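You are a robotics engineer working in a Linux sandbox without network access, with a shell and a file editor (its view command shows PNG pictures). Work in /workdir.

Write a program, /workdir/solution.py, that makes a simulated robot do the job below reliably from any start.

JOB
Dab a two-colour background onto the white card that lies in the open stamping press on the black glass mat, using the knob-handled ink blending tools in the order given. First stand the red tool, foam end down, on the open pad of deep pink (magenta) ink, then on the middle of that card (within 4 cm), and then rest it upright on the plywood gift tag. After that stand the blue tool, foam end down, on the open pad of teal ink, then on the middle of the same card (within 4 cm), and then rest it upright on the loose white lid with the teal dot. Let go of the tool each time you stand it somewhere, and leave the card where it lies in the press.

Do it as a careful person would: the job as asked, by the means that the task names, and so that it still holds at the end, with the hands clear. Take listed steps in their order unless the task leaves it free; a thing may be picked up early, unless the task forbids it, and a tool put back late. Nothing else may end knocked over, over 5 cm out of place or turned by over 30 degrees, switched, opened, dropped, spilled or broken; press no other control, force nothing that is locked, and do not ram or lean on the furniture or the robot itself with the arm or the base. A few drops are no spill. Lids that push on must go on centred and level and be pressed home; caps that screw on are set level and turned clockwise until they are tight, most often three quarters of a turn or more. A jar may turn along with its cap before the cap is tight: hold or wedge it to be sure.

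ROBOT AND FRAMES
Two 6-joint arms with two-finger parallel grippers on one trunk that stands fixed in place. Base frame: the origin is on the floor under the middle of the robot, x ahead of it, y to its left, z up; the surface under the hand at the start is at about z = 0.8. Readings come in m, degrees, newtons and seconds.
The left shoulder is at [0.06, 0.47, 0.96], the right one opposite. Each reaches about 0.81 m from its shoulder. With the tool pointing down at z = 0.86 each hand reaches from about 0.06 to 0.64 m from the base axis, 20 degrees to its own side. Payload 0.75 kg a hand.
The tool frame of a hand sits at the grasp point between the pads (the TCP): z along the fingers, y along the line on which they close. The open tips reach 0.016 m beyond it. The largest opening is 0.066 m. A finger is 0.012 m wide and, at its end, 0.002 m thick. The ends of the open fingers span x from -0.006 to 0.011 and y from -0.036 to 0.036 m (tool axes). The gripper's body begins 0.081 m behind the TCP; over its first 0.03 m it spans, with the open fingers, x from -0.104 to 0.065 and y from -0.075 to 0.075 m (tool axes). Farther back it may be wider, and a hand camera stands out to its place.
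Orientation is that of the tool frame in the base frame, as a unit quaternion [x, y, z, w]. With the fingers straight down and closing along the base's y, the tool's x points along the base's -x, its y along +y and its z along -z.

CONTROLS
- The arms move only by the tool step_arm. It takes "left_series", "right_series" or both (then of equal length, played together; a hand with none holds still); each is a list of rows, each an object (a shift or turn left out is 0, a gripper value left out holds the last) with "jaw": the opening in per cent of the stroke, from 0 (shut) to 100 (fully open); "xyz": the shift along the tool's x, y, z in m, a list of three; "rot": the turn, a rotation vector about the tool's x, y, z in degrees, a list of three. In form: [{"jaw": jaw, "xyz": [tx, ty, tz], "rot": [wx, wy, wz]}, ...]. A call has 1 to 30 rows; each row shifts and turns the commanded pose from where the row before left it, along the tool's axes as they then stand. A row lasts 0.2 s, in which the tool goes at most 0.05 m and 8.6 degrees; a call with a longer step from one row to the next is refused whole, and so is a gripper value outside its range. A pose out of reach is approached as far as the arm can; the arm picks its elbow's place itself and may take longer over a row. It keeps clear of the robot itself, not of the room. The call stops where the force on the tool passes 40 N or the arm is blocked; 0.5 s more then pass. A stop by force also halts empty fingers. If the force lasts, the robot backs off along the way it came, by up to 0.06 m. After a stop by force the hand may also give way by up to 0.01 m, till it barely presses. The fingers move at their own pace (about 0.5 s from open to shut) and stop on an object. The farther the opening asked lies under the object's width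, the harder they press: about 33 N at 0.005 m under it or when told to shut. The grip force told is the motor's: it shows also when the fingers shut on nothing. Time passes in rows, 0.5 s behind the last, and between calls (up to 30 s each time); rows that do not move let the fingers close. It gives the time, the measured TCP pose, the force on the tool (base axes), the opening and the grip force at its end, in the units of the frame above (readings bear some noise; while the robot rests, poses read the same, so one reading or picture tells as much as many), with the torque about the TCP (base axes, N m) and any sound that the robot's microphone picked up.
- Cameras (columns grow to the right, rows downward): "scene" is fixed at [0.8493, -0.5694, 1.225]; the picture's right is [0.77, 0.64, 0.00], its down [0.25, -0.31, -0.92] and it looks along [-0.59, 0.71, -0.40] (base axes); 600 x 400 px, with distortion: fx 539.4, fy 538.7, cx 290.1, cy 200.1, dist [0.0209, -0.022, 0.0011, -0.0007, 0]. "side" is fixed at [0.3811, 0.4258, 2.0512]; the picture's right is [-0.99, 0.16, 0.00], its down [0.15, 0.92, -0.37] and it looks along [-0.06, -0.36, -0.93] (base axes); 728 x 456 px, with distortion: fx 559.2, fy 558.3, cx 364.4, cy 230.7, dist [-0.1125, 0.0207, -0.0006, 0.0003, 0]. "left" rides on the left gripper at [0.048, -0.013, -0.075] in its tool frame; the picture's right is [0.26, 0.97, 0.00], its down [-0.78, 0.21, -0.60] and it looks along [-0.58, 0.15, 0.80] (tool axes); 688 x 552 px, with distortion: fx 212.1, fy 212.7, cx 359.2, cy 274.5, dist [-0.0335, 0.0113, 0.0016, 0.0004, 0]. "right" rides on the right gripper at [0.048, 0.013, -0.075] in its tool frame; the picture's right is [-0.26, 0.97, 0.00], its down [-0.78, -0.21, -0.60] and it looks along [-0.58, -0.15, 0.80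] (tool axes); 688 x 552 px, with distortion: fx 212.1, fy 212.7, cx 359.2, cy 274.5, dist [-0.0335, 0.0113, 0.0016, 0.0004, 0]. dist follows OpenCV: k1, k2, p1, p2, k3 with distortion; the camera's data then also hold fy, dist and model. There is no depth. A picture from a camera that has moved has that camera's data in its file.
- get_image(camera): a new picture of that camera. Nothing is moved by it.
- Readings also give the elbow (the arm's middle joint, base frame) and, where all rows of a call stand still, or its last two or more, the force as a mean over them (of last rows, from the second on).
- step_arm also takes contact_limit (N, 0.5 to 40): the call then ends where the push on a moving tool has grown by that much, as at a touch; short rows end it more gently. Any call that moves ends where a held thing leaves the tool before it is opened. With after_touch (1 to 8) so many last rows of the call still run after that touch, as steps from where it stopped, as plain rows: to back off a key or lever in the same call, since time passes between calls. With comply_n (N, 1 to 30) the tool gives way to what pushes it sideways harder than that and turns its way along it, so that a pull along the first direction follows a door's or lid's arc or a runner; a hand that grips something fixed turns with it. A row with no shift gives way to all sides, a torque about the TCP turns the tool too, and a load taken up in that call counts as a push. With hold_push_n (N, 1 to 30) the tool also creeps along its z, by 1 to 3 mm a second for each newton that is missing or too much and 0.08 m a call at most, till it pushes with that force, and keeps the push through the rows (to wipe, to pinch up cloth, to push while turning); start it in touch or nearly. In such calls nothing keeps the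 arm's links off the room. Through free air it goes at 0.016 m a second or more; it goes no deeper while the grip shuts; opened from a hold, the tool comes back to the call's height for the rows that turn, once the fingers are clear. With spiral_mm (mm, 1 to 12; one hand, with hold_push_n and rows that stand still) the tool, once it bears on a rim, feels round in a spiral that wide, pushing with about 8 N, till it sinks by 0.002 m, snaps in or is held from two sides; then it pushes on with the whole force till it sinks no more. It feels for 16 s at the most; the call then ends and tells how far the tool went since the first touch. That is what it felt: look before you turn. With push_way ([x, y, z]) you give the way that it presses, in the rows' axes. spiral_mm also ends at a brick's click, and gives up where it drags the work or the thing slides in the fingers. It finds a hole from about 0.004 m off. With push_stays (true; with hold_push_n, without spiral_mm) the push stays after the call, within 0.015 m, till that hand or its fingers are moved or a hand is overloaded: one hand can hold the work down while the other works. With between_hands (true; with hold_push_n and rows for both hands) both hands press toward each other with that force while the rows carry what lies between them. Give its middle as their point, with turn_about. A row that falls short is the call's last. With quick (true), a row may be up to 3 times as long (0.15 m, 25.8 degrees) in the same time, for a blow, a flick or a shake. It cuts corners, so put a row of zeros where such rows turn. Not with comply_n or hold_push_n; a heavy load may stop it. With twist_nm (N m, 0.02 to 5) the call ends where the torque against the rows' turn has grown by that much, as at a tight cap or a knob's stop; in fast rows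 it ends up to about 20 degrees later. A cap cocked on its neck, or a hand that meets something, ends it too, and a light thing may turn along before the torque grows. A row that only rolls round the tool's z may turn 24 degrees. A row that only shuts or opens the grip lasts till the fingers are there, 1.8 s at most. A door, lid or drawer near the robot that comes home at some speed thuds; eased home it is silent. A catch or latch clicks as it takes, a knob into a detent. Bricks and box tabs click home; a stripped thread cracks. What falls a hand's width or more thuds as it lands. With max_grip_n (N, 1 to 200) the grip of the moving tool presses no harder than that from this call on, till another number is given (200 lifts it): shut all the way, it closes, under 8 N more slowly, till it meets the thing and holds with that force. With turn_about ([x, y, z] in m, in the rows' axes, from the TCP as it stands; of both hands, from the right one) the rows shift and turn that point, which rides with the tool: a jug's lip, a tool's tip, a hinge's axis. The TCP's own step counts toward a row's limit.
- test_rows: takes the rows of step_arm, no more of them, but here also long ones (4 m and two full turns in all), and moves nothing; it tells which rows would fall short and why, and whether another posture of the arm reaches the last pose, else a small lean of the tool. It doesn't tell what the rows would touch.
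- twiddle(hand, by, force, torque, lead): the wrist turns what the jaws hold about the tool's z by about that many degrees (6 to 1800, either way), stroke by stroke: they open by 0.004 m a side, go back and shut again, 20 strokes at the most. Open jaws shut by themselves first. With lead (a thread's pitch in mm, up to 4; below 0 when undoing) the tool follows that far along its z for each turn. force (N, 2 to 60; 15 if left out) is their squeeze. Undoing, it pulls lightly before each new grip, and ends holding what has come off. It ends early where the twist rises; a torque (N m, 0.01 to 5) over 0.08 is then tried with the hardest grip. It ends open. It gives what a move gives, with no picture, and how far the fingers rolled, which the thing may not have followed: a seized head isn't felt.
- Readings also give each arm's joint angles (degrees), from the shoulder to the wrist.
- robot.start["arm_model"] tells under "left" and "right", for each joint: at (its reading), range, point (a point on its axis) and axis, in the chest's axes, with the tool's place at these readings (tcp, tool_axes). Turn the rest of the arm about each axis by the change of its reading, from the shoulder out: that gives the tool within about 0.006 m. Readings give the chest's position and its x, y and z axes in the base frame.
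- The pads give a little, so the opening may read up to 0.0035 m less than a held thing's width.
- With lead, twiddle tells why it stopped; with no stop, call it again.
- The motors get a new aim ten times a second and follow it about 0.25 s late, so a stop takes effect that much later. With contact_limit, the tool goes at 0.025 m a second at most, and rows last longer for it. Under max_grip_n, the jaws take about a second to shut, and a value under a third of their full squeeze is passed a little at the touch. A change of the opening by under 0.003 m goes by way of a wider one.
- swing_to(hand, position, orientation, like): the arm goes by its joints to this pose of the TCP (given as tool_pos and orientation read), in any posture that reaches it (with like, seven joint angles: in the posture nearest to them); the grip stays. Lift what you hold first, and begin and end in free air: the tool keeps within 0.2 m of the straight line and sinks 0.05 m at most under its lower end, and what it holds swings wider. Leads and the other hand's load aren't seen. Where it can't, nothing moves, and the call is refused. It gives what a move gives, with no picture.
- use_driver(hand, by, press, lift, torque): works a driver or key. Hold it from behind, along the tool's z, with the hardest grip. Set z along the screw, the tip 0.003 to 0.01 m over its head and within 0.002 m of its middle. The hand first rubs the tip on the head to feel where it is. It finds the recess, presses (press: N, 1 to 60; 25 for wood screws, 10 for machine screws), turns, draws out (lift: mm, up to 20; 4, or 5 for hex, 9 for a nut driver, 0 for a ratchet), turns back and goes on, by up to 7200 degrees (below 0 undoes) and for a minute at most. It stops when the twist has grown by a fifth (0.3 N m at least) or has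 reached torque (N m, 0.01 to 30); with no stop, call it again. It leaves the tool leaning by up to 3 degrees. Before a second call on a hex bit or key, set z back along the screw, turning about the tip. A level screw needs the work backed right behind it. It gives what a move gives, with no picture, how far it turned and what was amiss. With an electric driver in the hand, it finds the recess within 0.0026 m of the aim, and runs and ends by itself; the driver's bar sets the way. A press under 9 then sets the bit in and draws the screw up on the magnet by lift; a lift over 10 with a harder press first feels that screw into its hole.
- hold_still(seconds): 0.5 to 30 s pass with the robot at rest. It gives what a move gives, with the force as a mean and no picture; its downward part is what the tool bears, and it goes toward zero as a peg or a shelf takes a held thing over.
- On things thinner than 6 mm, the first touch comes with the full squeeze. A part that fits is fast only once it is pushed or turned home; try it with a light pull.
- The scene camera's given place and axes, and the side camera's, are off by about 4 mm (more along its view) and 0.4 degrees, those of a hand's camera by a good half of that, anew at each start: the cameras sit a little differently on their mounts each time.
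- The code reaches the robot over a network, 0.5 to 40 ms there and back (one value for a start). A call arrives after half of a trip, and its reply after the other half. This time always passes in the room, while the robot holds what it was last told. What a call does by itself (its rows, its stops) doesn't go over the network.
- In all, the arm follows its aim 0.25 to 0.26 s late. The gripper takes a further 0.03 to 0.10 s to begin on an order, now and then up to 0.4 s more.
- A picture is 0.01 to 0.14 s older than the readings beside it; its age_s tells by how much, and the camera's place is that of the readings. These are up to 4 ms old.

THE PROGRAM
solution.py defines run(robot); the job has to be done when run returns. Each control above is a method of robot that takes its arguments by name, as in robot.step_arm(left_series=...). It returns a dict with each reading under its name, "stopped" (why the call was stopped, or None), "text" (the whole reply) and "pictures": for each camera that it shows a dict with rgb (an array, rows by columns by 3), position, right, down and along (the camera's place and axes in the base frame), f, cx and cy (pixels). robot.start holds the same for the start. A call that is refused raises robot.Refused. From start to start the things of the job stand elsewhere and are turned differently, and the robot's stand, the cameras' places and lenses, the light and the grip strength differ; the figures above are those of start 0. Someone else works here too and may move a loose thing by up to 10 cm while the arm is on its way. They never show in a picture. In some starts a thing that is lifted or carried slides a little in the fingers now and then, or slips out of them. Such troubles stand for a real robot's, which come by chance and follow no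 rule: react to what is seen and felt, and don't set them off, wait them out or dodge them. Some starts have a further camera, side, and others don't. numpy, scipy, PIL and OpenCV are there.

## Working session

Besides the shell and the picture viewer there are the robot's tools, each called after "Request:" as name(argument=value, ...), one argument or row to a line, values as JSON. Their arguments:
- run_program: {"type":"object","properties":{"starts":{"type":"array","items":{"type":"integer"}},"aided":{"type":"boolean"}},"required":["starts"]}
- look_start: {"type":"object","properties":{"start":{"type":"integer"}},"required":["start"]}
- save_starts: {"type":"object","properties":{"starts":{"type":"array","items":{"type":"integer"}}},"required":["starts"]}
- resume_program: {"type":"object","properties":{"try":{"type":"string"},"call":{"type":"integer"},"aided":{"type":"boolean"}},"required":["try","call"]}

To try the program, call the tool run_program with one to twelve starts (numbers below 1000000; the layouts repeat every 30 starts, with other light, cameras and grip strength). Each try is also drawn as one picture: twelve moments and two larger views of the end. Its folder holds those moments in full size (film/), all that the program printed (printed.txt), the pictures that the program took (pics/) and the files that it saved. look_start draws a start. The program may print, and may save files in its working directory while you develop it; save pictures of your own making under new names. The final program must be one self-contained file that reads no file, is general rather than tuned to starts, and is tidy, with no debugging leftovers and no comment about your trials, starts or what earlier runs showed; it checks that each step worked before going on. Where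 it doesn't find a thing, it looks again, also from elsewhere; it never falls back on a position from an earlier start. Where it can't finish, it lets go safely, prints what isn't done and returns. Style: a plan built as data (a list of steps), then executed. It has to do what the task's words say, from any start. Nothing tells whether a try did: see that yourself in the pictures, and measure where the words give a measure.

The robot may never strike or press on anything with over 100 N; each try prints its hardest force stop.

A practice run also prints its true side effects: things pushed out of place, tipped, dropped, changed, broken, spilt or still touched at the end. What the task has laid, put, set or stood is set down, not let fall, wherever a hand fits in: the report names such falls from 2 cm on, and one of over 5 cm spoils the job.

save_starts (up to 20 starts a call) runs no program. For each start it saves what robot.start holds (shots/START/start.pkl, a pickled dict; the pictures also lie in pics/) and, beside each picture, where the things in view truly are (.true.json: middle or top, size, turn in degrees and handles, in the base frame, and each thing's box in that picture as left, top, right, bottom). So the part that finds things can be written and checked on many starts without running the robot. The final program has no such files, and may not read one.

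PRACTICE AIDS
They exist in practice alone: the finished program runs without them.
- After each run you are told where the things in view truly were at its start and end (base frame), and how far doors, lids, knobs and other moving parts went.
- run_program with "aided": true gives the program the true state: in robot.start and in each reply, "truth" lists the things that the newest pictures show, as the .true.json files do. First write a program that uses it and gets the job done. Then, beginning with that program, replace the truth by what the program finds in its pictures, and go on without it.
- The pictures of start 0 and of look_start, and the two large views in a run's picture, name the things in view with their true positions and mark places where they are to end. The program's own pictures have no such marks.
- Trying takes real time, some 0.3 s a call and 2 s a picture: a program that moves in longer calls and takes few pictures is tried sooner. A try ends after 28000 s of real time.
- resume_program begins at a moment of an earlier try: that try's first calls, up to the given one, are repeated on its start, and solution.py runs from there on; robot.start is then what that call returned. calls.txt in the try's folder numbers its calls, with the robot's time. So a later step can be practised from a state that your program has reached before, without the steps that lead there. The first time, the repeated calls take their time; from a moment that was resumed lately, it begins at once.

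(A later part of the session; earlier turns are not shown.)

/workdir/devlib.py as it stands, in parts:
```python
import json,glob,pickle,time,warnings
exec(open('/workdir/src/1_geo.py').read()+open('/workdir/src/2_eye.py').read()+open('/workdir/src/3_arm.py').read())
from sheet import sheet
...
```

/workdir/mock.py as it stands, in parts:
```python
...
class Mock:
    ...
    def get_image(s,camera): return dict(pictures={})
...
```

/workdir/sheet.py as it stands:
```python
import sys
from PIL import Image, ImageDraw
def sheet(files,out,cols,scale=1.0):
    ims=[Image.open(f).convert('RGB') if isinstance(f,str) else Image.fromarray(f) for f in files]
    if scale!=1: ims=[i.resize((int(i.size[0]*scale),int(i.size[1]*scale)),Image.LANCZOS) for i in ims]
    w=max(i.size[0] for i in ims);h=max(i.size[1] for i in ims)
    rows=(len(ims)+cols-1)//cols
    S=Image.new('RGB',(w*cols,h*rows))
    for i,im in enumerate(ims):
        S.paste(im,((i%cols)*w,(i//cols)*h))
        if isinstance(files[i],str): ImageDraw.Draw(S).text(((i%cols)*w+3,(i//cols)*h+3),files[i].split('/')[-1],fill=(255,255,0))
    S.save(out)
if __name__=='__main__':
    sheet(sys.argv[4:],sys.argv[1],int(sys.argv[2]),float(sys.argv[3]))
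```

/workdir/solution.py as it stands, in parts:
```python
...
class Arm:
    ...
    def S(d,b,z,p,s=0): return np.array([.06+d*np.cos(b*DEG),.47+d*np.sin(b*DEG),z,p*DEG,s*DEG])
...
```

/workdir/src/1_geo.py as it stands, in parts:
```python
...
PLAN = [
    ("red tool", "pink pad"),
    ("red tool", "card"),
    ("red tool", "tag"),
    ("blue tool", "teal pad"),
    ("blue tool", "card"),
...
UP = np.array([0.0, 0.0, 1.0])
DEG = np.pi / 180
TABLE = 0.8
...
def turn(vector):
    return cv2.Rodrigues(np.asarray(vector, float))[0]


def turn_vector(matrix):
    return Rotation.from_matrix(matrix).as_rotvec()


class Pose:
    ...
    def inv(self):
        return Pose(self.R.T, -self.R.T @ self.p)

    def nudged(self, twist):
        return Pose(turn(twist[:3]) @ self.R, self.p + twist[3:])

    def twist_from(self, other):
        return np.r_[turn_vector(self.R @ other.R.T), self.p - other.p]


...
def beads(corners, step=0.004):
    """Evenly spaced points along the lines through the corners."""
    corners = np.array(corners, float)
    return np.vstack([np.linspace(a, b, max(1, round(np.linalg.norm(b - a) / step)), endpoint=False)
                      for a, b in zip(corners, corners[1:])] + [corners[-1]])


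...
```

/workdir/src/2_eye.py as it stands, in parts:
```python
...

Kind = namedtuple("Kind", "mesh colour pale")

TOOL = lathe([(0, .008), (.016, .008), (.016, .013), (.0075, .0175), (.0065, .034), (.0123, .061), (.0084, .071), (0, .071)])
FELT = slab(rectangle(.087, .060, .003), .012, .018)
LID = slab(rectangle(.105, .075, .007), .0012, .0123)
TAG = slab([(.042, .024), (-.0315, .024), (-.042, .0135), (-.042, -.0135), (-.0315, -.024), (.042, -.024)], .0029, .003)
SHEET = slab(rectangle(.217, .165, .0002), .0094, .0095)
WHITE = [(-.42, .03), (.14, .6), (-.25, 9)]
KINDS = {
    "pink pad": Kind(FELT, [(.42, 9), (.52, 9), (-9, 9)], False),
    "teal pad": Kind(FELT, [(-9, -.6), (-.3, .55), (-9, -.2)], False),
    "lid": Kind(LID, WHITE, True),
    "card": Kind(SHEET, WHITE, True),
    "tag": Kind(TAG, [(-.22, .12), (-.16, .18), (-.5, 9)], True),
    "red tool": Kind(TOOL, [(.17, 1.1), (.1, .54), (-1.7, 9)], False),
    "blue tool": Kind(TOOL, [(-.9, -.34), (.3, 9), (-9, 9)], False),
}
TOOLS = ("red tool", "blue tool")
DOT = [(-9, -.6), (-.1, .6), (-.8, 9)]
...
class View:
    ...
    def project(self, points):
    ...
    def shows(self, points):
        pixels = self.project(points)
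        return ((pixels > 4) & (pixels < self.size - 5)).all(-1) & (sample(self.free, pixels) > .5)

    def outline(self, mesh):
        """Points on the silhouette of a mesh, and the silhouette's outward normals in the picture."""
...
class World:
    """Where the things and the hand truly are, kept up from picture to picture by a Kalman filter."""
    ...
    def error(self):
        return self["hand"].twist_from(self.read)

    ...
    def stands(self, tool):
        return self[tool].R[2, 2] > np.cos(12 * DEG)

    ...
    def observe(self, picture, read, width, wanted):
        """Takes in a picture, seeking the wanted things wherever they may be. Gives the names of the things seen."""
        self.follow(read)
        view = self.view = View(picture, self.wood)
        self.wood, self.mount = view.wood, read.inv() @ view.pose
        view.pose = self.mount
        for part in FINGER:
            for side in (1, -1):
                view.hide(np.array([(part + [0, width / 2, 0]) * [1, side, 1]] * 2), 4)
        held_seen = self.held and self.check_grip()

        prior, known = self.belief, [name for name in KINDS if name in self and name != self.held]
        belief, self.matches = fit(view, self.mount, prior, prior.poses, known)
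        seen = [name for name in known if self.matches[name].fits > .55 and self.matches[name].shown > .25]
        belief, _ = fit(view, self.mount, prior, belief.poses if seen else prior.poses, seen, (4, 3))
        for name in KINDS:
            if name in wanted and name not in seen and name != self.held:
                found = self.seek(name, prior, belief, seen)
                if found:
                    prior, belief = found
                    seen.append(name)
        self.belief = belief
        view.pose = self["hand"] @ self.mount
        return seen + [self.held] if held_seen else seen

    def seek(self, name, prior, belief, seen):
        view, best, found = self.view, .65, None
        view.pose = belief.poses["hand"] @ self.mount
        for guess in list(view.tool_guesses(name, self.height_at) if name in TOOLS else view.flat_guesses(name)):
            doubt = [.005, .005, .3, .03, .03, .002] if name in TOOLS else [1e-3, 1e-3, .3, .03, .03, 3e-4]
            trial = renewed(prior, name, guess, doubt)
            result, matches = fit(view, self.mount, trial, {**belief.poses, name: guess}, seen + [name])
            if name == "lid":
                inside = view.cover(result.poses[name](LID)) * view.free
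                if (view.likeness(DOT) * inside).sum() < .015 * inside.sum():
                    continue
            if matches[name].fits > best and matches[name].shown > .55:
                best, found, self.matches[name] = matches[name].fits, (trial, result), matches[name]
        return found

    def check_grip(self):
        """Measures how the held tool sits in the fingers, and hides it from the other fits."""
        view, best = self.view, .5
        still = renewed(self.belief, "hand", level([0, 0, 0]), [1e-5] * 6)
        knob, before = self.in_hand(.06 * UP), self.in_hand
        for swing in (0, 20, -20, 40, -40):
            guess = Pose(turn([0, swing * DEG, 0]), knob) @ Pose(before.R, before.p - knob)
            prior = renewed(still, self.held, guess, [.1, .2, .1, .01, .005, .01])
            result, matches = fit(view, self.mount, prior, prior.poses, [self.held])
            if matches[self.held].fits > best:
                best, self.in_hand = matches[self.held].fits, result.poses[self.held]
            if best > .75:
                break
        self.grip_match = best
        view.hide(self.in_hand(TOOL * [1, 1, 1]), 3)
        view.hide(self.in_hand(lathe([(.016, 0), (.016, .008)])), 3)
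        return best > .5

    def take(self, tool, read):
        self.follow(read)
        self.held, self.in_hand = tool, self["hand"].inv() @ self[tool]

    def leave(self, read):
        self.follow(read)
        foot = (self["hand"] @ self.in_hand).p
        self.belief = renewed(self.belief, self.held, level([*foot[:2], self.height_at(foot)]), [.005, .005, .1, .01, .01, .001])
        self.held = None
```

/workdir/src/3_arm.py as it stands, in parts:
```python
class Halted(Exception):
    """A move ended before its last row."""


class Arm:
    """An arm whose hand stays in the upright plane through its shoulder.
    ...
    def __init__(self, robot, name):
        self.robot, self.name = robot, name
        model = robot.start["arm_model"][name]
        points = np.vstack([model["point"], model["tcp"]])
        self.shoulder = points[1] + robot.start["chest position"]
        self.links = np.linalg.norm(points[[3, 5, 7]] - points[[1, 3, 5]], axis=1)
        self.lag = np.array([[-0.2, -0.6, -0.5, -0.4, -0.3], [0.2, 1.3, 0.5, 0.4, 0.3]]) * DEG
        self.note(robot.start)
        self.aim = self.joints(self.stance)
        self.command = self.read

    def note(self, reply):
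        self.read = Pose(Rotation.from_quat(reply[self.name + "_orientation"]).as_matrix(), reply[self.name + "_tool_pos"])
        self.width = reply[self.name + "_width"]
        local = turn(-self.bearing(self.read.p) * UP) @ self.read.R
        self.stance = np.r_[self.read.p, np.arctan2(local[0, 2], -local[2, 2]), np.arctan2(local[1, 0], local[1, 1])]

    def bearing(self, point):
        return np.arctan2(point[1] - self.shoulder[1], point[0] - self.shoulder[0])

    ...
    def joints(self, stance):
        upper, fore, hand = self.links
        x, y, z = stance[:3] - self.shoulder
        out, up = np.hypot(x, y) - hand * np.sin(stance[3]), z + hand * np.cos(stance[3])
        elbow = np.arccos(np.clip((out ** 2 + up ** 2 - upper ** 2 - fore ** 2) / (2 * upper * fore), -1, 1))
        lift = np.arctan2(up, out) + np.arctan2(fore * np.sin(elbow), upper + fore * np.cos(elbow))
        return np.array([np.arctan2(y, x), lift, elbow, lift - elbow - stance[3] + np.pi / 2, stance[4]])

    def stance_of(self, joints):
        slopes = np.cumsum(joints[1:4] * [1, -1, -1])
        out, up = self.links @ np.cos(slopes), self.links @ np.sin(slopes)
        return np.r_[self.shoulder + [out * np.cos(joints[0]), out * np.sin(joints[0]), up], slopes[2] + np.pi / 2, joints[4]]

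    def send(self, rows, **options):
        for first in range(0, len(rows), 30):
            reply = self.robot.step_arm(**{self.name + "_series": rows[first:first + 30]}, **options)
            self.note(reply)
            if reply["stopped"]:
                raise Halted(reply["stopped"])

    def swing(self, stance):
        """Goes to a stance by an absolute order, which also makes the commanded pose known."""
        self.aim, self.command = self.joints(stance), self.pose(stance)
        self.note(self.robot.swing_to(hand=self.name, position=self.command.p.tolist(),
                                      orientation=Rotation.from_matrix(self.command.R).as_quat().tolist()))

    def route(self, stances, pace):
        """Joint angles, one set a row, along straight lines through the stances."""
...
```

```bash
cd /workdir && python - <<'E'
s=open('src/2_eye.py').read()
s=s.replace('''Kind = namedtuple("Kind", "mesh colour pale")''','''Kind = namedtuple("Kind", "mesh colour pale least_fit")''')
a=s.index('KINDS = {'); b=s.index('TOOLS = (')
s=s[:a]+'''KINDS = {
    "pink pad": Kind(FELT, [(.42, 9), (.48, 9), (-9, 9)], False, .65),
    "teal pad": Kind(FELT, [(-9, -.58), (-.3, .42), (-9, -.2)], False, .65),
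    "lid": Kind(LID, WHITE, True, .65),
    "card": Kind(SHEET, WHITE, True, .65),
    "red tool": Kind(TOOL, [(.17, 1), (.09, .5), (-1.7, 9)], False, .65),
    "blue tool": Kind(TOOL, [(-.85, -.33), (.34, 9), (-9, 9)], False, .65),
    "tag": Kind(TAG, [(-.22, .08), (-.12, .18), (-.5, 9)], True, .85),
}
'''+s[b:]
s=s.replace("view, best, found = self.view, .65, None","view, best, found = self.view, 0, None")
s=s.replace('''            if matches[name].fits > best and matches[name].shown > .55:
                best, found, self.matches[name] = matches[name].fits, (trial, result), matches[name]
''','''            merit = matches[name].fits + .15 * guess.R[2, 2]
            if matches[name].fits > KINDS[name].least_fit and matches[name].shown > .65 and merit > best:
                best, found, self.matches[name] = merit, (trial, result), matches[name]
''')
s=s.replace("self.matches[name].fits > .55 and","self.matches[name].fits > KINDS[name].least_fit - .15 and")
s=s.replace("TOOL * [1, 1, 1]","TOOL")
open('src/2_eye.py','w').write(s)
s=open('src/3_arm.py').read()
s=s.replace('class Halted(Exception):\n    """A move ended before its last row."""','# Moving\n\nclass Setback(Exception):\n    """A step has not worked and must be begun anew."""')
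s=s.replace('raise Halted(reply["stopped"])','self.lost = True\n                raise Setback(reply["stopped"])')
s=s.replace('''        self.lag = np.array([[-0.2, -0.6, -0.5, -0.4, -0.3], [0.2, 1.3, 0.5, 0.4, 0.3]]) * DEG
        self.note(robot.start)
        self.aim = self.joints(self.stance)
        self.command = self.read
''','''        self.lag = np.array([[-.1, 0, -.9, -.4, -.1], [.1, 0, .1, .2, .1]]) * DEG
        self.aim, self.command, self.lost = None, None, True
        self.note(robot.start)
''')
s=s.replace('''        self.aim, self.command = self.joints(stance), self.pose(stance)
''','''        self.aim, self.command, self.lost = self.joints(stance), self.pose(stance), False
''')
a=s.index('    def go(')
s=s[:a]+'''    def shortfall(self, joints, way):
        """How far the joints stop short when they turn this way. The shoulder's share grows with the reach."""
        reach = np.linalg.norm((self.stance_of(joints)[:3] - self.shoulder)[:2])
        return self.lag[(way > 0) * 1, range(5)] + [0, (4.3 * reach if way[1] > 0 else 2.6 * reach - 1.35) * DEG, 0, 0, 0]

    def go(self, *stances, pace=.025, learn=True):
        if self.lost:
            self.swing(self.stance + [0, 0, .01, 0, 0])
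        rows, at, way = [], self.joints(self.stance), np.zeros(5, int)
        for wanted in self.route(stances, pace):
            moves = (abs(wanted - at) > self.STILL) | (np.sign(wanted - at) == way)
            way, at = np.where(moves, np.sign(wanted - at), way), np.where(moves, wanted, at)
            aim = np.where(moves, wanted + self.shortfall(wanted, way), self.aim)
            leap = self.pose(self.stance_of(aim)).twist_from(self.command)
            parts = int(max(np.linalg.norm(leap[3:]) / .045, np.linalg.norm(leap[:3]) / (8 * DEG))) + 1
            for part in np.linspace(self.aim, aim, parts + 1)[1:]:
                pose = self.pose(self.stance_of(part))
                step = self.command.inv() @ pose
                rows.append({"xyz": step.p.tolist(), "rot": (turn_vector(step.R) / DEG).tolist()})
                self.aim, self.command = part, pose
        self.send(rows)
        if learn:
            self.lag[(way > 0) * 1, range(5)] += .8 * abs(way) * np.clip(at - self.joints(self.stance), -DEG, DEG)

    def jaws(self, *openings):
        self.send([{"jaw": opening} for opening in openings])


'''
open('src/3_arm.py','w').write(s)
E
cat > src/4_job.py <<'E'
# The job

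KNOB_HEIGHT = .059
BETWEEN_PADS = np.array([.0025, 0, -.002])
CRUISE = TABLE + .11
PITCHES = np.arange(30, 66, 2.5) * DEG
TOLERANCE = {"pink pad": .016, "teal pad": .016, "card": .025, "tag": .014, "lid": .02}

# Points on the underside of the open fingers, the gripper's body and the wrist, in the tool frame.
HAND = np.vstack([beads([(.01, side * .036, .016), (.028, side * .062, -.046)], .02) for side in (1, -1)]
                 + [beads([(x, -y, z), (x, y, z)], .025) for x, y, z in
                    ((.066, .075, -.07), (.066, .075, -.1), (.06, .06, -.13), (.05, .04, -.16), (.04, .04, -.2))])

# Lookouts over the bench: distance from the shoulder, bearing, height and pitch.
LOOKOUTS = [(.42, -45, 1.04, 5), (.50, -45, 1.04, 30), (.55, -62, 1.02, 35), (.55, -25, 1.02, 40), (.33, -45, 1.05, 0),
            (.50, -66, 1.02, 12), (.48, -15, 1.02, 12), (.64, -60, .99, 45), (.62, -35, .99, 50), (.33, -15, 1.04, 0)]


def grip(pitch, back=0.0):
    """The tool's pose in the hand for fingers that lean outward by pitch and are drawn back from the knob."""
    R = turn([0, pitch - np.pi, 0])
    return Pose(R, BETWEEN_PADS + back * UP - KNOB_HEIGHT * R[:, 2])


class Job:
    def __init__(self, robot):
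        self.robot, self.arm = robot, Arm(robot, "left")
        self.world = World(self.arm.read)

    # Where the hand must go

    def true_pose(self, stance):
        return self.arm.pose(stance).nudged(self.world.error)

    def stance_for(self, in_hand, foot):
        """The stance that stands a tool, as it sits in the hand, upright with its foot at this point."""
        stance, (ax, ay, az), error = np.r_[foot, 0, 0], in_hand.R[:, 2], self.world.error
        lean = np.hypot(ax, ay)
        for _ in range(3):
            ux, uy, uz = turn(-self.arm.bearing(stance) * UP) @ turn(-error[:3]) @ UP
            roll = np.arcsin(np.clip(uy / lean, -1, 1))
            stance[3] = np.arctan2(lean * np.cos(roll), -az) - np.arctan2(ux, uz)
            stance[4] = np.arctan2(ay, -ax) - roll
            stance[:3] += foot - self.true_pose(stance)(in_hand.p)
        return stance

    def within_reach(self, stance, elbow=18 * DEG):
        stance = stance.copy()
        while self.arm.joints(stance)[2] < elbow:
            stance[:2] += (self.arm.shoulder[:2] - stance[:2]) * .001
        return stance

    def pitch_for(self, *feet):
        """The steepest hand that reaches all these points with a well bent elbow."""
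        for pitch in PITCHES:
            if all(self.arm.joints(self.stance_for(grip(pitch), foot + .03 * UP))[2] > 36 * DEG for foot in feet):
                break
        return pitch

    def clearance(self, stance):
        world = self.world
        points = np.vstack([HAND, world.in_hand(TOOL[:, ::4].reshape(-1, 3) - .008 * UP)]) if world.held else HAND
        gaps = [1.0]
        for tool in TOOLS:
            if tool in world and tool != world.held:
                x, y, z = (world[tool].inv() @ self.true_pose(stance))(points).T
                gaps.append(np.maximum(np.hypot(x, y) - .016, np.maximum(z - .071, -z)).min())
        return min(gaps)

    def travel(self, goal):
        """Goes up, across and down, no higher than it takes to clear the bench and the tools."""
        ends = self.arm.stance, goal
        needed = min(.03, *map(self.clearance, ends)) - .003
        for height in CRUISE - self.world.error[5] + np.arange(0, .13, .015):
            tops = [self.within_reach(np.r_[end[:2], max(end[2], height), end[3:]]) for end in ends]
            if all(self.clearance(stance) > needed for stance in np.linspace(*tops, 25)):
                break
        self.arm.go(*tops, goal)

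    # Looking

    def look(self, *wanted):
        picture = self.robot.get_image(camera="left")["pictures"]["left"]
        return self.world.observe(picture, self.arm.read, self.arm.width, wanted + TOOLS)

    def lookout(self, distance, bearing, height, pitch):
        return np.r_[self.arm.shoulder[:2] + distance * np.array([np.cos(bearing * DEG), np.sin(bearing * DEG)]), height, pitch * DEG, 0]

    def survey(self, *names):
        missing = set(names)
        for lookout in LOOKOUTS:
            self.travel(self.lookout(*lookout))
            missing -= set(self.look(*missing))
            if not missing:
                return
        raise Setback("cannot find the " + " or the ".join(sorted(missing)))

    def viewpoints(self, place):
        """Stances near a place from which it shows past the fingers and the held tool, best first."""
        world, view, spot, ranked = self.world, self.world.view, self.world.spot(place), []
        heading = turn(self.arm.bearing(spot) * UP)
        rim = world[place](KINDS[place].mesh[2])
        for back in (.02, .04, .06, .09, .13):
            for side in (0, .04, -.04, .07, -.07):
                for height in (.052, .08):
                    foot = np.r_[(spot + heading @ [-back, side, 0])[:2], TABLE + height]
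                    stance = self.within_reach(self.stance_for(world.in_hand, foot), 25 * DEG)
                    view.pose = self.true_pose(stance) @ world.mount
                    cost = 2.5 * np.hypot(back, side) + 3 * height + 20 * max(0, .025 - self.clearance(stance))
                    ranked.append((cost - min(view.shows(rim).mean(), .9), stance))
        return [stance for _, stance in sorted(ranked, key=lambda entry: entry[0])]

    # Steps

    def prepare(self):
        right = Arm(self.robot, "right")
        right.swing(np.r_[right.shoulder + [.2, -.03, .14], 0, 0])
        self.arm.swing(self.lookout(*LOOKOUTS[0]))
        self.survey(*KINDS)

    def pick_up(self, tool, pitch):
        world, stages, stage = self.world, [(.07, .015), (.025, .006), (0, .0028)], 0
        for _ in range(12):
            back, allowed = stages[stage]
            goal = self.within_reach(self.stance_for(grip(pitch, back), world[tool].p), 12 * DEG)
            if stage:
                self.arm.go(goal, pace=.012)
            else:
                self.travel(goal)
            if tool not in self.look():
                self.survey(tool)
            if not world.stands(tool):
                raise Setback(f"the {tool} lies on its side")
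            miss = (world["hand"].inv() @ world[tool])(KNOB_HEIGHT * UP) - BETWEEN_PADS - back * UP
            miss = np.linalg.norm(miss * [.8, 1, .5])
            if miss > .015:
                stage = 0
            elif miss < allowed:
                stage += 1
            if stage == len(stages):
                break
        else:
            raise Setback(f"cannot line up with the {tool}")
        self.arm.jaws(50, 42, 35, 0)
        if not .016 < self.arm.width < .028:
            raise Setback(f"the fingers missed the {tool}")
        world.take(tool, self.arm.read)
        self.arm.go(self.within_reach(self.arm.stance + [0, 0, .025, 0, 0], 12 * DEG), pace=.012)
        self.look()

    def sight(self, place):
        """Carries the held tool to where the place is seen from close by."""
        for attempt in range(6):
            expected = self.world.spot(place)
            self.travel(self.viewpoints(place)[attempt])
            if place not in self.look(place):
                if attempt % 2:
                    self.survey(place)
            elif np.linalg.norm(self.world.spot(place) - expected) < .03:
                return
        raise Setback(f"cannot get a close view of the {place}")

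    def over(self, spot, gap):
        return self.within_reach(self.stance_for(self.world.in_hand, spot + gap * UP), 12 * DEG)

    def set_down(self, place):
        world = self.world
        self.sight(place)
        self.travel(self.over(world.spot(place), .014))
        self.look(place)
        self.arm.go(self.over(world.spot(place), .005), pace=.005)
        for depth in np.arange(.004, .021, .004):
            goal = self.over(world.spot(place), -depth)
            self.arm.go(goal, pace=.004, learn=False)
            if self.arm.stance[2] - goal[2] > .003:
                break
        self.look(place)
        self.let_go()

    def let_go(self):
        self.arm.jaws(42, 60, 100)
        if self.world.held:
            self.world.leave(self.arm.read)
        self.arm.go(self.arm.stance + np.r_[-.07 * self.arm.read.R[:, 2] + .008 * UP, 0, 0], pace=.015)

    def rests_on(self, tool, place):
        if tool not in self.look(place):
            self.survey(tool)
        offset = self.world[tool].p - self.world.spot(place)
        return self.world.stands(tool) and np.linalg.norm(offset[:2]) < TOLERANCE[place]

    def stand(self, tool, place):
        self.pick_up(tool, self.pitch_for(self.world[tool].p, self.world.spot(place)))
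        self.set_down(place)
        if not self.rests_on(tool, place):
            raise Setback(f"the {tool} does not stand on the {place}")


def run(robot):
    job = Job(robot)
    job.prepare()
    for tool, place in PLAN:
        job.stand(tool, place)
    job.travel(job.lookout(*LOOKOUTS[0]))
E
cat > src/dev.py <<'E'


# ---- development logging ----
import pickle as _pk, traceback as _tb
_run=run
def run(robot):
    LOG=open('trace.txt','w'); np.set_printoptions(suppress=True,precision=1,linewidth=250); S=dict(t=0,n=0,truth=None); EV=[]
    def say(*a): print(f"[{S['n']:3d} {S['t']:5.1f}]",*a,file=LOG,flush=True)
    class P:
        start=robot.start; Refused=robot.Refused
        def __getattr__(s,k):
            def f(**a):
                r=getattr(robot,k)(**a); S['n']+=1; S['t']=r.get('t',S['t'])
                if k=='get_image': S['truth']=r.get('truth')
                else: S['r']=r
                if r.get('stopped'): say('STOPPED',r['stopped'])
                odd=[l for l in r.get('text','').split('\n') if any(w in l.lower() for w in('sound','thud','short','heard'))]
                if odd: say('TEXT',odd)
                return r
            return f
    def wrap(C,name,after):
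        o=getattr(C,name)
        def f(s,*a,**k):
            r=o(s,*a,**k); after(s,r,*a,**k); return r
        setattr(C,name,f)
    def announce(name):
        o=getattr(Job,name)
        def f(s,*a,**k):
            say('==',name,*[x if isinstance(x,str) else np.round(x,3).tolist() if isinstance(x,(float,np.ndarray)) else '.' for x in a])
            try: return o(s,*a,**k)
            except Setback as e: say('!! Setback in',name,e); raise
        setattr(Job,name,f)
    for n in ('pick_up','set_down','survey','let_go','stand','set_upright','recover','put_back'):
        if hasattr(Job,n): announce(n)
    def obs(W,seen,pic,read,width,wanted):
        e=W.error; EV.append(('observe',S['n'],{k:v for k,v in pic.items() if k!='rgb'},read.R,read.p,width,tuple(wanted),S['truth']))
        m=' '.join(f"{n[:4]}{'*' if n in seen else ':'}{m.fits:.2f}/{m.shown:.1f}" for n,m in W.matches.items() if m.shown>0); x=''
        if W.held:
            T=W['hand']@W.in_hand; x=f"HELD {W.grip_match:.2f} knob {W.in_hand(.059*UP)*1000} axis {np.degrees(np.arctan2(-W.in_hand.R[0,2],-W.in_hand.R[2,2])):.0f} tilt {np.degrees(T.R[:2,2])} footz {T.p[2]:.4f}"
            if S['truth']:
                tt=sorted([t for t in S['truth'] if 'blending' in t['name']],key=lambda t:np.linalg.norm(t['centre']-T.p))
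                if tt: x+=f" TRUE z {tt[0]['centre'][2]-.0355:.4f} tilt {tt[0].get('tilt')}"
        say('look',e[:3]/DEG,e[3:]*1000,m,x)
        v=W.view; im=np.array(pic['rgb']).copy()
        im[(v.free>0)&(cv2.erode(v.free,np.ones((3,3)))==0)]=(255,255,0)
        for n in KINDS:
            if n in W:
                for a in v.project(v.outline((W['hand']@W.in_hand if n==W.held else W[n])(KINDS[n].mesh))[0]).round().astype(int):
                    if (a>=0).all() and (a<v.size-1).all(): im[a[1]:a[1]+2,a[0]:a[0]+2]=(0,255,0) if n in seen else (255,0,0)
        cv2.imwrite(f"ov_{S['n']:03d}.jpg",im[:340,:,::-1])
    wrap(World,'observe',obs)
    wrap(World,'take',lambda W,r,tool,read:EV.append(('take',tool,read.R,read.p)))
    wrap(World,'leave',lambda W,r,read,*a:EV.append(('leave',read.R,read.p,*a)))
    wrap(Arm,'go',lambda A,r,*g,**k:say('go',np.round(g[-1][:3],3).tolist(),g[-1][3:]/DEG,'err',(A.stance-g[-1])[:3]*1000,(A.stance-g[-1])[3:]/DEG,'e %.0f'%(A.joints(A.stance)[2]/DEG),'Fz',S['r']['left_contact_force'][2],'w',A.width))
    wrap(Arm,'jaws',lambda A,r,*g:say('jaws',g,A.width,S['r']['left_grasp_force']))
    try: _run(P())
    except Exception: say(_tb.format_exc()); print('CRASH',_tb.format_exc()[-300:])
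    _pk.dump(EV,open('events.pkl','wb'))
E
cat > build.sh <<'E'
#!/bin/sh
# ./build.sh dev|final
cd /workdir; cat src/1_geo.py src/2_eye.py src/3_arm.py src/4_job.py > solution.py
[ "$1" = dev ] && cat src/dev.py >> solution.py
python -m py_compile solution.py && wc -l solution.py
E
chmod +x build.sh; ./build.sh dev; OMP_NUM_THREADS=1 python t2.py
python - <<'E'
exec(open('/workdir/devlib.py').read()+open('/workdir/src/4_job.py').read())
class R: start=start(0)
J=Job(R()); J.world.belief.poses['hand']=J.arm.read.nudged(np.array([-.08,.03,.03,.004,-.005,.006]))
for th in (30,65):
    g=grip(th*DEG); s=J.stance_for(g,np.array([.4,.1,.8])); T=J.true_pose(s)@g; print(s[:3]*1000,s[3:]/DEG,T.p*1000,T.R[:,2]*100)
print([np.round(J.arm.joints(J.lookout(*l))/DEG).tolist() for l in LOOKOUTS])
E
```

```text
793 solution.py
pink pad ok [72. 95. 99.] 26 []
teal pad ok [81. 97. 98.] 54 []
lid ok [ 75.  92. 100.] 52 []
card ok [68. 73. 90.] 27 []
red tool ok [75. 83. 93.] 39 ['15r WRONG 0.70/0.8 d0.47']
blue tool ok [82. 86. 98.] 47 ['8r WRONG 0.83/0.7 d0.41']
tag ok [ 92.  98. 100.] 59 []
[397.9 102.5 852.5] [27.6  8.8] [400. 100. 800.] [  0.  -0. 100.]
[397.9 102.9 854.4] [62.8  4.9] [400. 100. 800.] [  0.  -0. 100.]
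[[-45.0, 70.0, 72.0, 83.0, 0.0], [-45.0, 70.0, 77.0, 53.0, 0.0], [-62.0, 63.0, 72.0, 46.0, 0.0], [-25.0, 65.0, 78.0, 38.0, 0.0], [-45.0, 84.0, 87.0, 87.0, 0.0], [-66.0, 59.0, 60.0, 77.0, 0.0], [-15.0, 63.0, 66.0, 75.0, 0.0], [-60.0, 48.0, 59.0, 34.0, 0.0], [-35.0, 54.0, 71.0, 23.0, 0.0], [-15.0, 84.0, 89.0, 85.0, 0.0]]
```

Request:
run_program(
  starts=[0],
  aided=true,
)

```text
start 0: the program ran to its end; ended at 103 s after 76 calls; force stops 0; side effects: none; picture: runs/011_start0/film.png
truly, at the start (base frame, m): ink blending tool middle [0.433, 0.147, 0.835], turned 112.0 degrees; pink ink pad middle [0.392, 0.031, 0.809], turned -28.0 degrees; card panel middle [0.667, 0.134, 0.81], its own corners [[0.596, 0.187, 0.81], [0.598, 0.078, 0.81], [0.739, 0.081, 0.81], [0.737, 0.19, 0.81]], 100% lying open; plywood gift tag middle [0.422, -0.164, 0.801], turned 147.0 degrees; ink blending tool middle [0.284, 0.142, 0.835], turned 135.0 degrees; teal ink pad middle [0.277, 0.029, 0.809], turned -172.0 degrees; teal ink pad lid middle [0.3, -0.13, 0.806], turned -90.0 degrees; grey ink pad lid middle [0.529, -0.122, 0.82], turned 2.0 degrees; grey ink pad middle [0.529, -0.122, 0.814], turned 2.0 degrees; lilac ink pad middle [0.659, 0.296, 0.814], turned -105.0 degrees; masking tape strip middle [0.642, 0.026, 0.813], turned -90.0 degrees; background stamp middle [0.67, -0.113, 0.817], turned -89.0 degrees; stamping press lid middle [0.699, -0.096, 0.812], turned to 181.0 degrees (shut 0.0, open 181.0); foam pad middle [0.699, -0.105, 0.807], its own corners [[0.586, -0.027, 0.807], [0.594, -0.193, 0.806], [0.812, -0.182, 0.807], [0.804, -0.017, 0.807]], 100% lying open; stamping press middle [0.698, 0.11, 0.812], turned -90.0 degrees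; scrap paper sheet middle [0.698, 0.112, 0.809], its own corners [[0.589, 0.194, 0.809], [0.59, 0.029, 0.809], [0.807, 0.03, 0.809], [0.806, 0.196, 0.809]], 100% lying open
truly, at the end (base frame, m): ink blending tool middle [0.417, -0.155, 0.838], turned 84.0 degrees; pink ink pad middle [0.392, 0.031, 0.809], turned -28.0 degrees; card panel middle [0.667, 0.134, 0.81], its own corners [[0.596, 0.187, 0.81], [0.598, 0.078, 0.81], [0.739, 0.081, 0.81], [0.737, 0.19, 0.81]], 100% lying open; plywood gift tag middle [0.423, -0.167, 0.801], turned 147.0 degrees; ink blending tool middle [0.284, 0.142, 0.835], turned 135.0 degrees; teal ink pad middle [0.277, 0.029, 0.809], turned -172.0 degrees; teal ink pad lid middle [0.3, -0.13, 0.806], turned -90.0 degrees; grey ink pad lid middle [0.529, -0.122, 0.82], turned 2.0 degrees; grey ink pad middle [0.529, -0.122, 0.814], turned 2.0 degrees; background stamp middle [0.67, -0.113, 0.817], turned -89.0 degrees; masking tape strip middle [0.642, 0.026, 0.813], turned -90.0 degrees; stamping press lid middle [0.699, -0.096, 0.812], turned to 181.0 degrees (shut 0.0, open 181.0); foam pad middle [0.699, -0.105, 0.807], its own corners [[0.586, -0.027, 0.807], [0.594, -0.193, 0.806], [0.812, -0.182, 0.807], [0.804, -0.017, 0.807]], 100% lying open; spare card panel middle [0.62, -0.4, 0.8], its own corners [[0.553, -0.342, 0.8], [0.547, -0.45, 0.8], [0.687, -0.458, 0.8], [0.693, -0.35, 0.8]], 100% lying open; glass craft mat middle [0.708, 0.056, 0.802], turned -90.0 degrees; scrap paper sheet middle [0.698, 0.112, 0.809], its own corners [[0.589, 0.194, 0.809], [0.589, 0.029, 0.809], [0.807, 0.03, 0.809], [0.806, 0.195, 0.809]], 100% lying open
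truly, parts that move: stamping press lid turns from 0 (shut) to 181 (open) degrees: 181 at the start, 181 to 181 on the way, 181 at the end
CRASH and(tool, place)
    ~~~~~~~~~^^^^^^^^^^^^^
  File "solution.py", line 765, in f
    try: return o(s,*a,**k)
                ~^^^^^^^^^^
  File "solution.py", line 727, in stand
    raise Setback(f"the {tool} does not stand on the {place}")
<run_path>.Setback: the red tool does not stand on the tag
```

```bash
cd /workdir
cut -c1-235 runs/011_start0/trace.txt | head -90
```

```text
[  2   3.1] == survey pink pad teal pad lid card red tool blue tool tag
[  3   4.4] go [0.357, 0.173, 1.04] [5. 0.] err [ 1.1 -0.5 -1.5] [0. 0.] e 72 Fz -6.9 w 0.0659
[  4   4.4] look [-4.1 -0.8  0.3] [-0.2  2.1  5.2] pink*0.99/0.8 teal*1.00/1.0 red *0.99/1.0 blue*1.00/1.0 
[  5   8.8] go [0.413, 0.116, 1.04] [30.  0.] err [-1.1 -0.4 -3.3] [-0.4  0.1] e 77 Fz 5.7 w 0.0659
[  6   8.8] look [-4.8 -0.9 -1. ] [0.7 3.4 4.8] pink*0.98/0.7 red *1.00/0.8 card*0.99/0.8 tag*0.97/1.0 
[  7  12.6] go [0.318, -0.016, 1.02] [35.  0.] err [-0.1  1.   0.3] [-0.1 -0.1] e 72 Fz -3.0 w 0.0659
[  8  12.6] look [-4.3  0.8  1.8] [-1.1  1.7 10.8] pink*1.00/0.6 card*0.90/0.5 tag*1.00/1.0 lid*0.67/1.0 
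[  8  12.6] == stand red tool pink pad
[  8  12.6] == pick_up red tool 0.524
[  9  16.3] go [0.418, 0.179, 0.906] [27.7  7.8] err [-0.3 -0.  -0.9] [-0.1  0.1] e 100 Fz 7.1 w 0.0659
[ 10  16.3] look [-4.4 -1.2  3.2] [2.5 4.4 7.2] pink*0.96/1.0 teal*1.00/0.3 lid*1.00/0.6 card*0.97/0.6 red *0.95/1.0 tag:0.47/0.3 
[ 11  18.4] go [0.427, 0.158, 0.872] [26.2  5.4] err [ 0.8 -0.6  0.7] [0.3 0.4] e 96 Fz 2.2 w 0.0659
[ 12  18.4] look [-4.3 -1.3  3.3] [2.4 3.6 6.4] pink*0.98/0.7 lid*1.00/0.3 card*0.94/0.5 red *0.92/1.0 
[ 13  20.4] go [0.436, 0.149, 0.851] [26.2  5. ] err [ 0.7 -0.7  0.3] [-0.2 -0.1] e 94 Fz 2.3 w 0.0659
[ 14  20.4] look [-4.  -1.5  3.5] [2.3 3.2 5.9] pink*0.93/0.6 card*0.93/0.5 red *0.86/1.0 
[ 15  22.1] jaws (50, 42, 35, 0) 0.0199 33.4
[ 16  23.8] go [0.437, 0.148, 0.876] [26.2  4.7] err [-1.6  0.2 -1.3] [-0.4 -0.3] e 93 Fz -8.8 w 0.0199
[ 17  23.8] look [-4.1 -1.8  3.5] [1.2 3.  7.3] pink*0.90/1.0 lid*1.00/0.4 card:1.00/0.2 tag*0.95/0.4 HELD 0.85 knob [ 4.7 -0.3 -2.8] axis 29 tilt [-1.  -0.3] footz 0.8231 TRUE z 0.8245 tilt 1
[ 17  23.8] == set_down pink pad
[ 18  26.4] go [0.387, 0.05, 0.904] [24.9  0.8] err [ 0.1 -0.1 -0. ] [ 0.  -0.3] e 80 Fz -0.5 w 0.0199
[ 19  26.4] look [-4.5 -0.   2.7] [1.7 1.6 7. ] pink*0.87/0.8 teal:1.00/0.2 lid*0.98/1.0 card*0.90/0.5 tag*0.94/0.4 HELD 0.84 knob [ 4.2 -0.5 -2.7] axis 29 tilt [1.7 0.3] footz 0.8520 TRUE z 0.8525 tilt 2
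[ 20  28.3] go [0.399, 0.035, 0.884] [25.8  3.7] err [-0.4 -0.8  1.8] [0.1 0.1] e 76 Fz 6.6 w 0.0199
[ 21  28.3] look [-4.4 -0.1  2.9] [1.9 1.4 7.3] pink*0.99/0.8 teal:1.00/0.1 lid*0.99/0.9 card*0.90/0.5 tag*0.94/0.4 HELD 0.92 knob [ 4.4 -0.3 -2.9] axis 29 tilt [-0.   0.2] footz 0.8342 TRUE z 0.8345 tilt 0
[ 22  30.4] go [0.398, 0.035, 0.874] [25.7  4. ] err [-0.1 -0.5 -0.3] [ 0.1 -0.2] e 77 Fz 5.9 w 0.0199
[ 23  32.1] go [0.398, 0.035, 0.865] [25.7  4. ] err [ 0.2 -0.8  3.6] [ 0.6 -0.2] e 78 Fz 7.9 w 0.0199
[ 24  32.1] look [-4.7 -0.6  3.1] [1.8 1.7 6.1] pink*0.99/0.9 teal:1.00/0.1 lid*0.98/0.8 card*1.00/0.4 tag:0.88/0.2 HELD 0.86 knob [ 6.6 -1.9 -4.3] axis 26 tilt [-3.7  2.1] footz 0.8165 TRUE z 0.8175 tilt 0
[ 24  32.1] == let_go
[ 25  34.0] jaws (42, 60, 100) 0.0659 0.2
[ 26  36.3] go [0.379, 0.058, 0.936] [26.   3.8] err [0.5 0.3 0.1] [0.2 0.2] e 81 Fz -3.4 w 0.0659
[ 27  36.3] look [-4.6 -0.5  2.5] [0.3 0.8 7.8] pink*0.92/1.0 teal*1.00/0.3 lid*0.99/1.0 card*0.97/0.7 red *0.86/1.0 tag*0.95/0.6 
[ 27  36.3] == stand red tool card
[ 27  36.3] == pick_up red tool 0.785
[ 28  38.6] go [0.367, 0.076, 0.92] [41.   3.5] err [ 0.1 -1.3  2.2] [0.2 0.2] e 101 Fz -3.5 w 0.0659
[ 29  38.6] look [-4.5 -0.4  2.9] [ 2.6  3.1 10.5] pink*0.88/1.0 teal:1.00/0.2 lid*0.99/1.0 card*0.99/1.0 red *0.97/1.0 tag*0.97/0.9 
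[ 30  41.0] go [0.384, 0.049, 0.885] [41.2  3.6] err [-2.3 -1.4  1.6] [ 0.2 -0.2] e 96 Fz 3.2 w 0.0659
[ 31  41.0] look [-4.6 -0.5  3.1] [2.5 4.5 9.5] pink*0.89/1.0 teal:1.00/0.1 lid*1.00/1.0 card*1.00/0.8 red *0.79/1.0 tag*0.96/0.7 
[ 32  43.0] go [0.395, 0.032, 0.868] [41.1  3.6] err [ 0.5 -0.4  1.2] [ 0.2 -0.2] e 91 Fz 3.0 w 0.0659
[ 33  43.0] look [-4.5 -0.5  3.1] [ 2.4  4.6 10.1] pink*0.86/1.0 lid*1.00/0.7 card*0.89/0.6 red *0.76/1.0 tag*0.94/0.5 
[ 34  44.9] jaws (50, 42, 35, 0) 0.0207 33.2
[ 35  46.6] go [0.397, 0.032, 0.894] [41.4  3.3] err [-0.2  1.1 -0.2] [-0.3 -0.1] e 90 Fz -10.4 w 0.0207
[ 36  46.6] look [-4.7 -0.7  2.9] [1.8 3.9 9.4] pink*0.96/0.6 lid*1.00/0.7 card*1.00/0.8 tag*0.96/1.0 HELD 0.87 knob [ 5.4 -0.1  0.6] axis 43 tilt [-1.8  1.6] footz 0.8398 TRUE z 0.8435 tilt 0
[ 36  46.6] == set_down card
[ 37  50.3] go [0.609, 0.131, 0.906] [39.8  5. ] err [-0.6  0.2 -0.2] [0.2 0.2] e 60 Fz -0.6 w 0.0207
[ 38  50.3] look [-3.3 -2.   3.3] [9.  4.9 8.9] card*0.90/0.7 HELD 0.72 knob [ 5.5 -0.1  2.5] axis 42 tilt [-2.2 -1.2] footz 0.8497 TRUE z 0.8545 tilt 2
[ 39  52.9] go [0.671, 0.138, 0.88] [38.8  2.6] err [-1.5  1.  -2.6] [-0.4  0.2] e 37 Fz 5.2 w 0.0207
[ 40  52.9] look [-3.1 -2.2  3. ] [7.8 5.8 9.2] card*0.86/0.4 HELD 0.76 knob [5.8 0.  1.6] axis 42 tilt [-0.2 -0.5] footz 0.8227 TRUE z 0.8265 tilt 3
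[ 41  54.6] go [0.673, 0.135, 0.87] [38.4  2.3] err [ 0.6  2.6 -0.4] [-0.5 -0.1] e 34 Fz 1.3 w 0.0207
[ 42  56.3] go [0.673, 0.135, 0.861] [38.4  2.3] err [-0.   0.4  0.7] [-0.  -0.2] e 35 Fz 6.2 w 0.0207
[ 43  57.8] go [0.673, 0.135, 0.857] [38.4  2.3] err [ 0.8 -0.3  4.1] [ 0.3 -0.2] e 35 Fz 7.2 w 0.0207
[ 44  57.8] look [-3.2 -2.   3. ] [7.1 6.7 9.9] card*0.84/0.4 HELD 0.76 knob [ 6.2 -0.1  1.7] axis 42 tilt [0.2 0.2] footz 0.8070 TRUE z 0.8095 tilt 3
[ 44  57.8] == let_go
[ 45  59.8] jaws (42, 60, 100) 0.0659 0.1
[ 46  62.1] go [0.634, 0.156, 0.918] [38.4  2.2] err [ 1.9 -0.5  0.5] [ 0.5 -0. ] e 52 Fz -2.9 w 0.0659
[ 47  62.1] look [-3.5 -2.6  2.9] [8.3 4.6 9. ] card*0.90/0.7 red *0.85/1.0 
[ 47  62.1] == stand red tool tag
[ 47  62.1] == pick_up red tool 1.004
[ 48  64.6] go [0.608, 0.164, 0.899] [53.5  2.3] err [-0.   0.7 -0.7] [-0.3 -0.2] e 78 Fz 5.9 w 0.0659
[ 49  64.6] look [-2.6 -1.4  3. ] [ 9.1  7.2 16.5] card*0.87/0.8 red *0.64/1.0 
[ 50  67.0] go [0.64, 0.144, 0.867] [55.   1.9] err [0.5 0.1 1.2] [ 0.  -0.2] e 68 Fz 4.6 w 0.0659
[ 51  67.0] look [-3.6 -1.5  2.8] [ 9.1  8.  13.6] card*0.88/0.7 red *0.56/1.0 
[ 52  68.9] go [0.659, 0.133, 0.856] [54.5  2.9] err [-0.8  0.3 -1.6] [-0.4 -0.3] e 60 Fz 2.7 w 0.0659
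[ 53  68.9] look [-3.8 -1.9  3. ] [ 9.6  9.6 12.7] card*0.89/0.7 red :0.49/1.0 
[ 53  68.9] == survey red tool
[ 54  73.6] go [0.357, 0.173, 1.04] [5. 0.] err [ 0.4 -1.   0.1] [0.3 0. ] e 72 Fz -7.3 w 0.0659
[ 55  73.6] look [-3.6 -0.9  0.5] [-0.9 -3.5  4.9] pink*1.00/0.8 teal*1.00/1.0 lid*0.73/0.6 card*1.00/0.5 red *0.79/0.5 blue*1.00/1.0 
[ 56  77.7] go [0.617, 0.174, 0.902] [55.   3.2] err [ 0.4 -0.7  0.1] [0.5 0.4] e 78 Fz 3.4 w 0.0659
[ 57  77.7] look [-3.  -1.8 -0.3] [ 2.  11.1 16.7] card*0.72/0.8 red *0.67/1.0 
[ 58  79.2] go [0.614, 0.156, 0.89] [54.4  2.1] err [ 0.2 -0.5  0.5] [0.1 0.3] e 76 Fz 2.8 w 0.0659
[ 59  79.2] look [-3.1 -1.3  0.3] [ 7.9  5.1 15. ] card*0.88/0.8 red *0.70/1.0 
[ 60  81.3] go [0.64, 0.143, 0.868] [54.8  2.5] err [-0.9  0.5 -0.5] [ 0. -0.] e 68 Fz 4.0 w 0.0659
[ 61  81.3] look [-3.5 -1.6  0.4] [ 8.   5.8 13.5] card*0.88/0.7 red *0.57/1.0 
[ 62  83.2] go [0.658, 0.131, 0.856] [54.4  2.6] err [-0.4 -0.1  0.2] [-0.   0.2] e 60 Fz 3.0 w 0.0659
[ 63  83.2] look [-3.6 -1.4  0.5] [ 6.9  5.6 13.8] card*0.86/0.7 red *0.51/1.0 
[ 64  84.9] jaws (50, 42, 35, 0) 0.0215 33.5
[ 65  86.6] go [0.659, 0.131, 0.882] [54.5  2.6] err [ 0.7 -1.   4.6] [ 0.2 -0.3] e 59 Fz -8.5 w 0.0215
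[ 66  86.6] look [-3.7 -2.   0.6] [ 8.4  5.5 12.5] card*0.90/0.5 HELD 0.74 knob [ 8.8 -4.5 -8. ] axis 45 tilt [-15.   1.] footz 0.8389 TRUE z 0.8405 tilt 2
[ 66  86.6] == set_down tag
[ 67  91.8] go [0.349, -0.184, 0.898] [ 40.9 -10.2] err [-0.2  0.6 -2.3] [ 0.1 -0.3] e 26 Fz -2.1 w 0.0215
[ 68  91.8] look [-4.4  1.   0.3] [-4.4  0.8  8.9] lid:1.00/0.2 tag*0.99/1.0 HELD 0.77 knob [ 9.  -3.7 -8.4] axis 44 tilt [3.1 1.3] footz 0.8467 TRUE z 0.8485 tilt 16
[ 69  94.3] go [0.433, -0.159, 0.867] [41.3 -5.1] err [ 0.5 -0.8  5.3] [ 0.3 -0.2] e 11 Fz 3.5 w 0.0215
[ 70  94.3] look [-5.1  1.   0.3] [-1.1 -1.1 18.8] tag*1.00/0.4 HELD 0.76 knob [ 8.7 -3.1 -8.4] axis 45 tilt [1.1 1. ] footz 0.8322 TRUE z 0.8335 tilt 12
[ 71  96.7] go [0.431, -0.161, 0.848] [41.2 -3.1] err [1.4 0.4 5.4] [ 0.4 -0.3] e 13 Fz 8.1 w 0.0215
[ 72  98.6] go [0.431, -0.162, 0.839] [41.2 -3.1] err [ 2.7 -2.2 13.6] [1.6 0.3] e 13 Fz 11.1 w 0.0211
[ 73  98.6] look [-5.1  1.5  0.5] [-3.9  5.4  9.2] tag*0.89/0.7 HELD 0.77 knob [  9.2  -3.7 -10.6] axis 47 tilt [ 0.1 -1. ] footz 0.8041 TRUE z 0.8055 tilt 17
[ 73  98.6] == let_go
[ 74 100.1] jaws (42, 60, 100) 0.0659 0.1
[ 75 102.6] go [0.406, -0.122, 0.89] [40.6 -2.8] err [ 0.5 -0.4 -0.4] [0.1 0. ] e 44 Fz -2.0 w 0.0659
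[ 76 102.6] look [-4.3  0.7  0.8] [-2.9  2.9 10.4] lid:1.00/0.1 red *0.82/1.0 tag*0.87/1.0 
[ 76 102.6] !! Setback in stand the red tool does not stand on the tag
[ 76 102.6] Traceback (most recent call last):
```

```bash
cd /workdir && python sheet.py v/a.png 4 0.62 runs/011_start0/ov_*.jpg && ls runs/011_start0/ov_*.jpg | wc -l
```

```text
32
```

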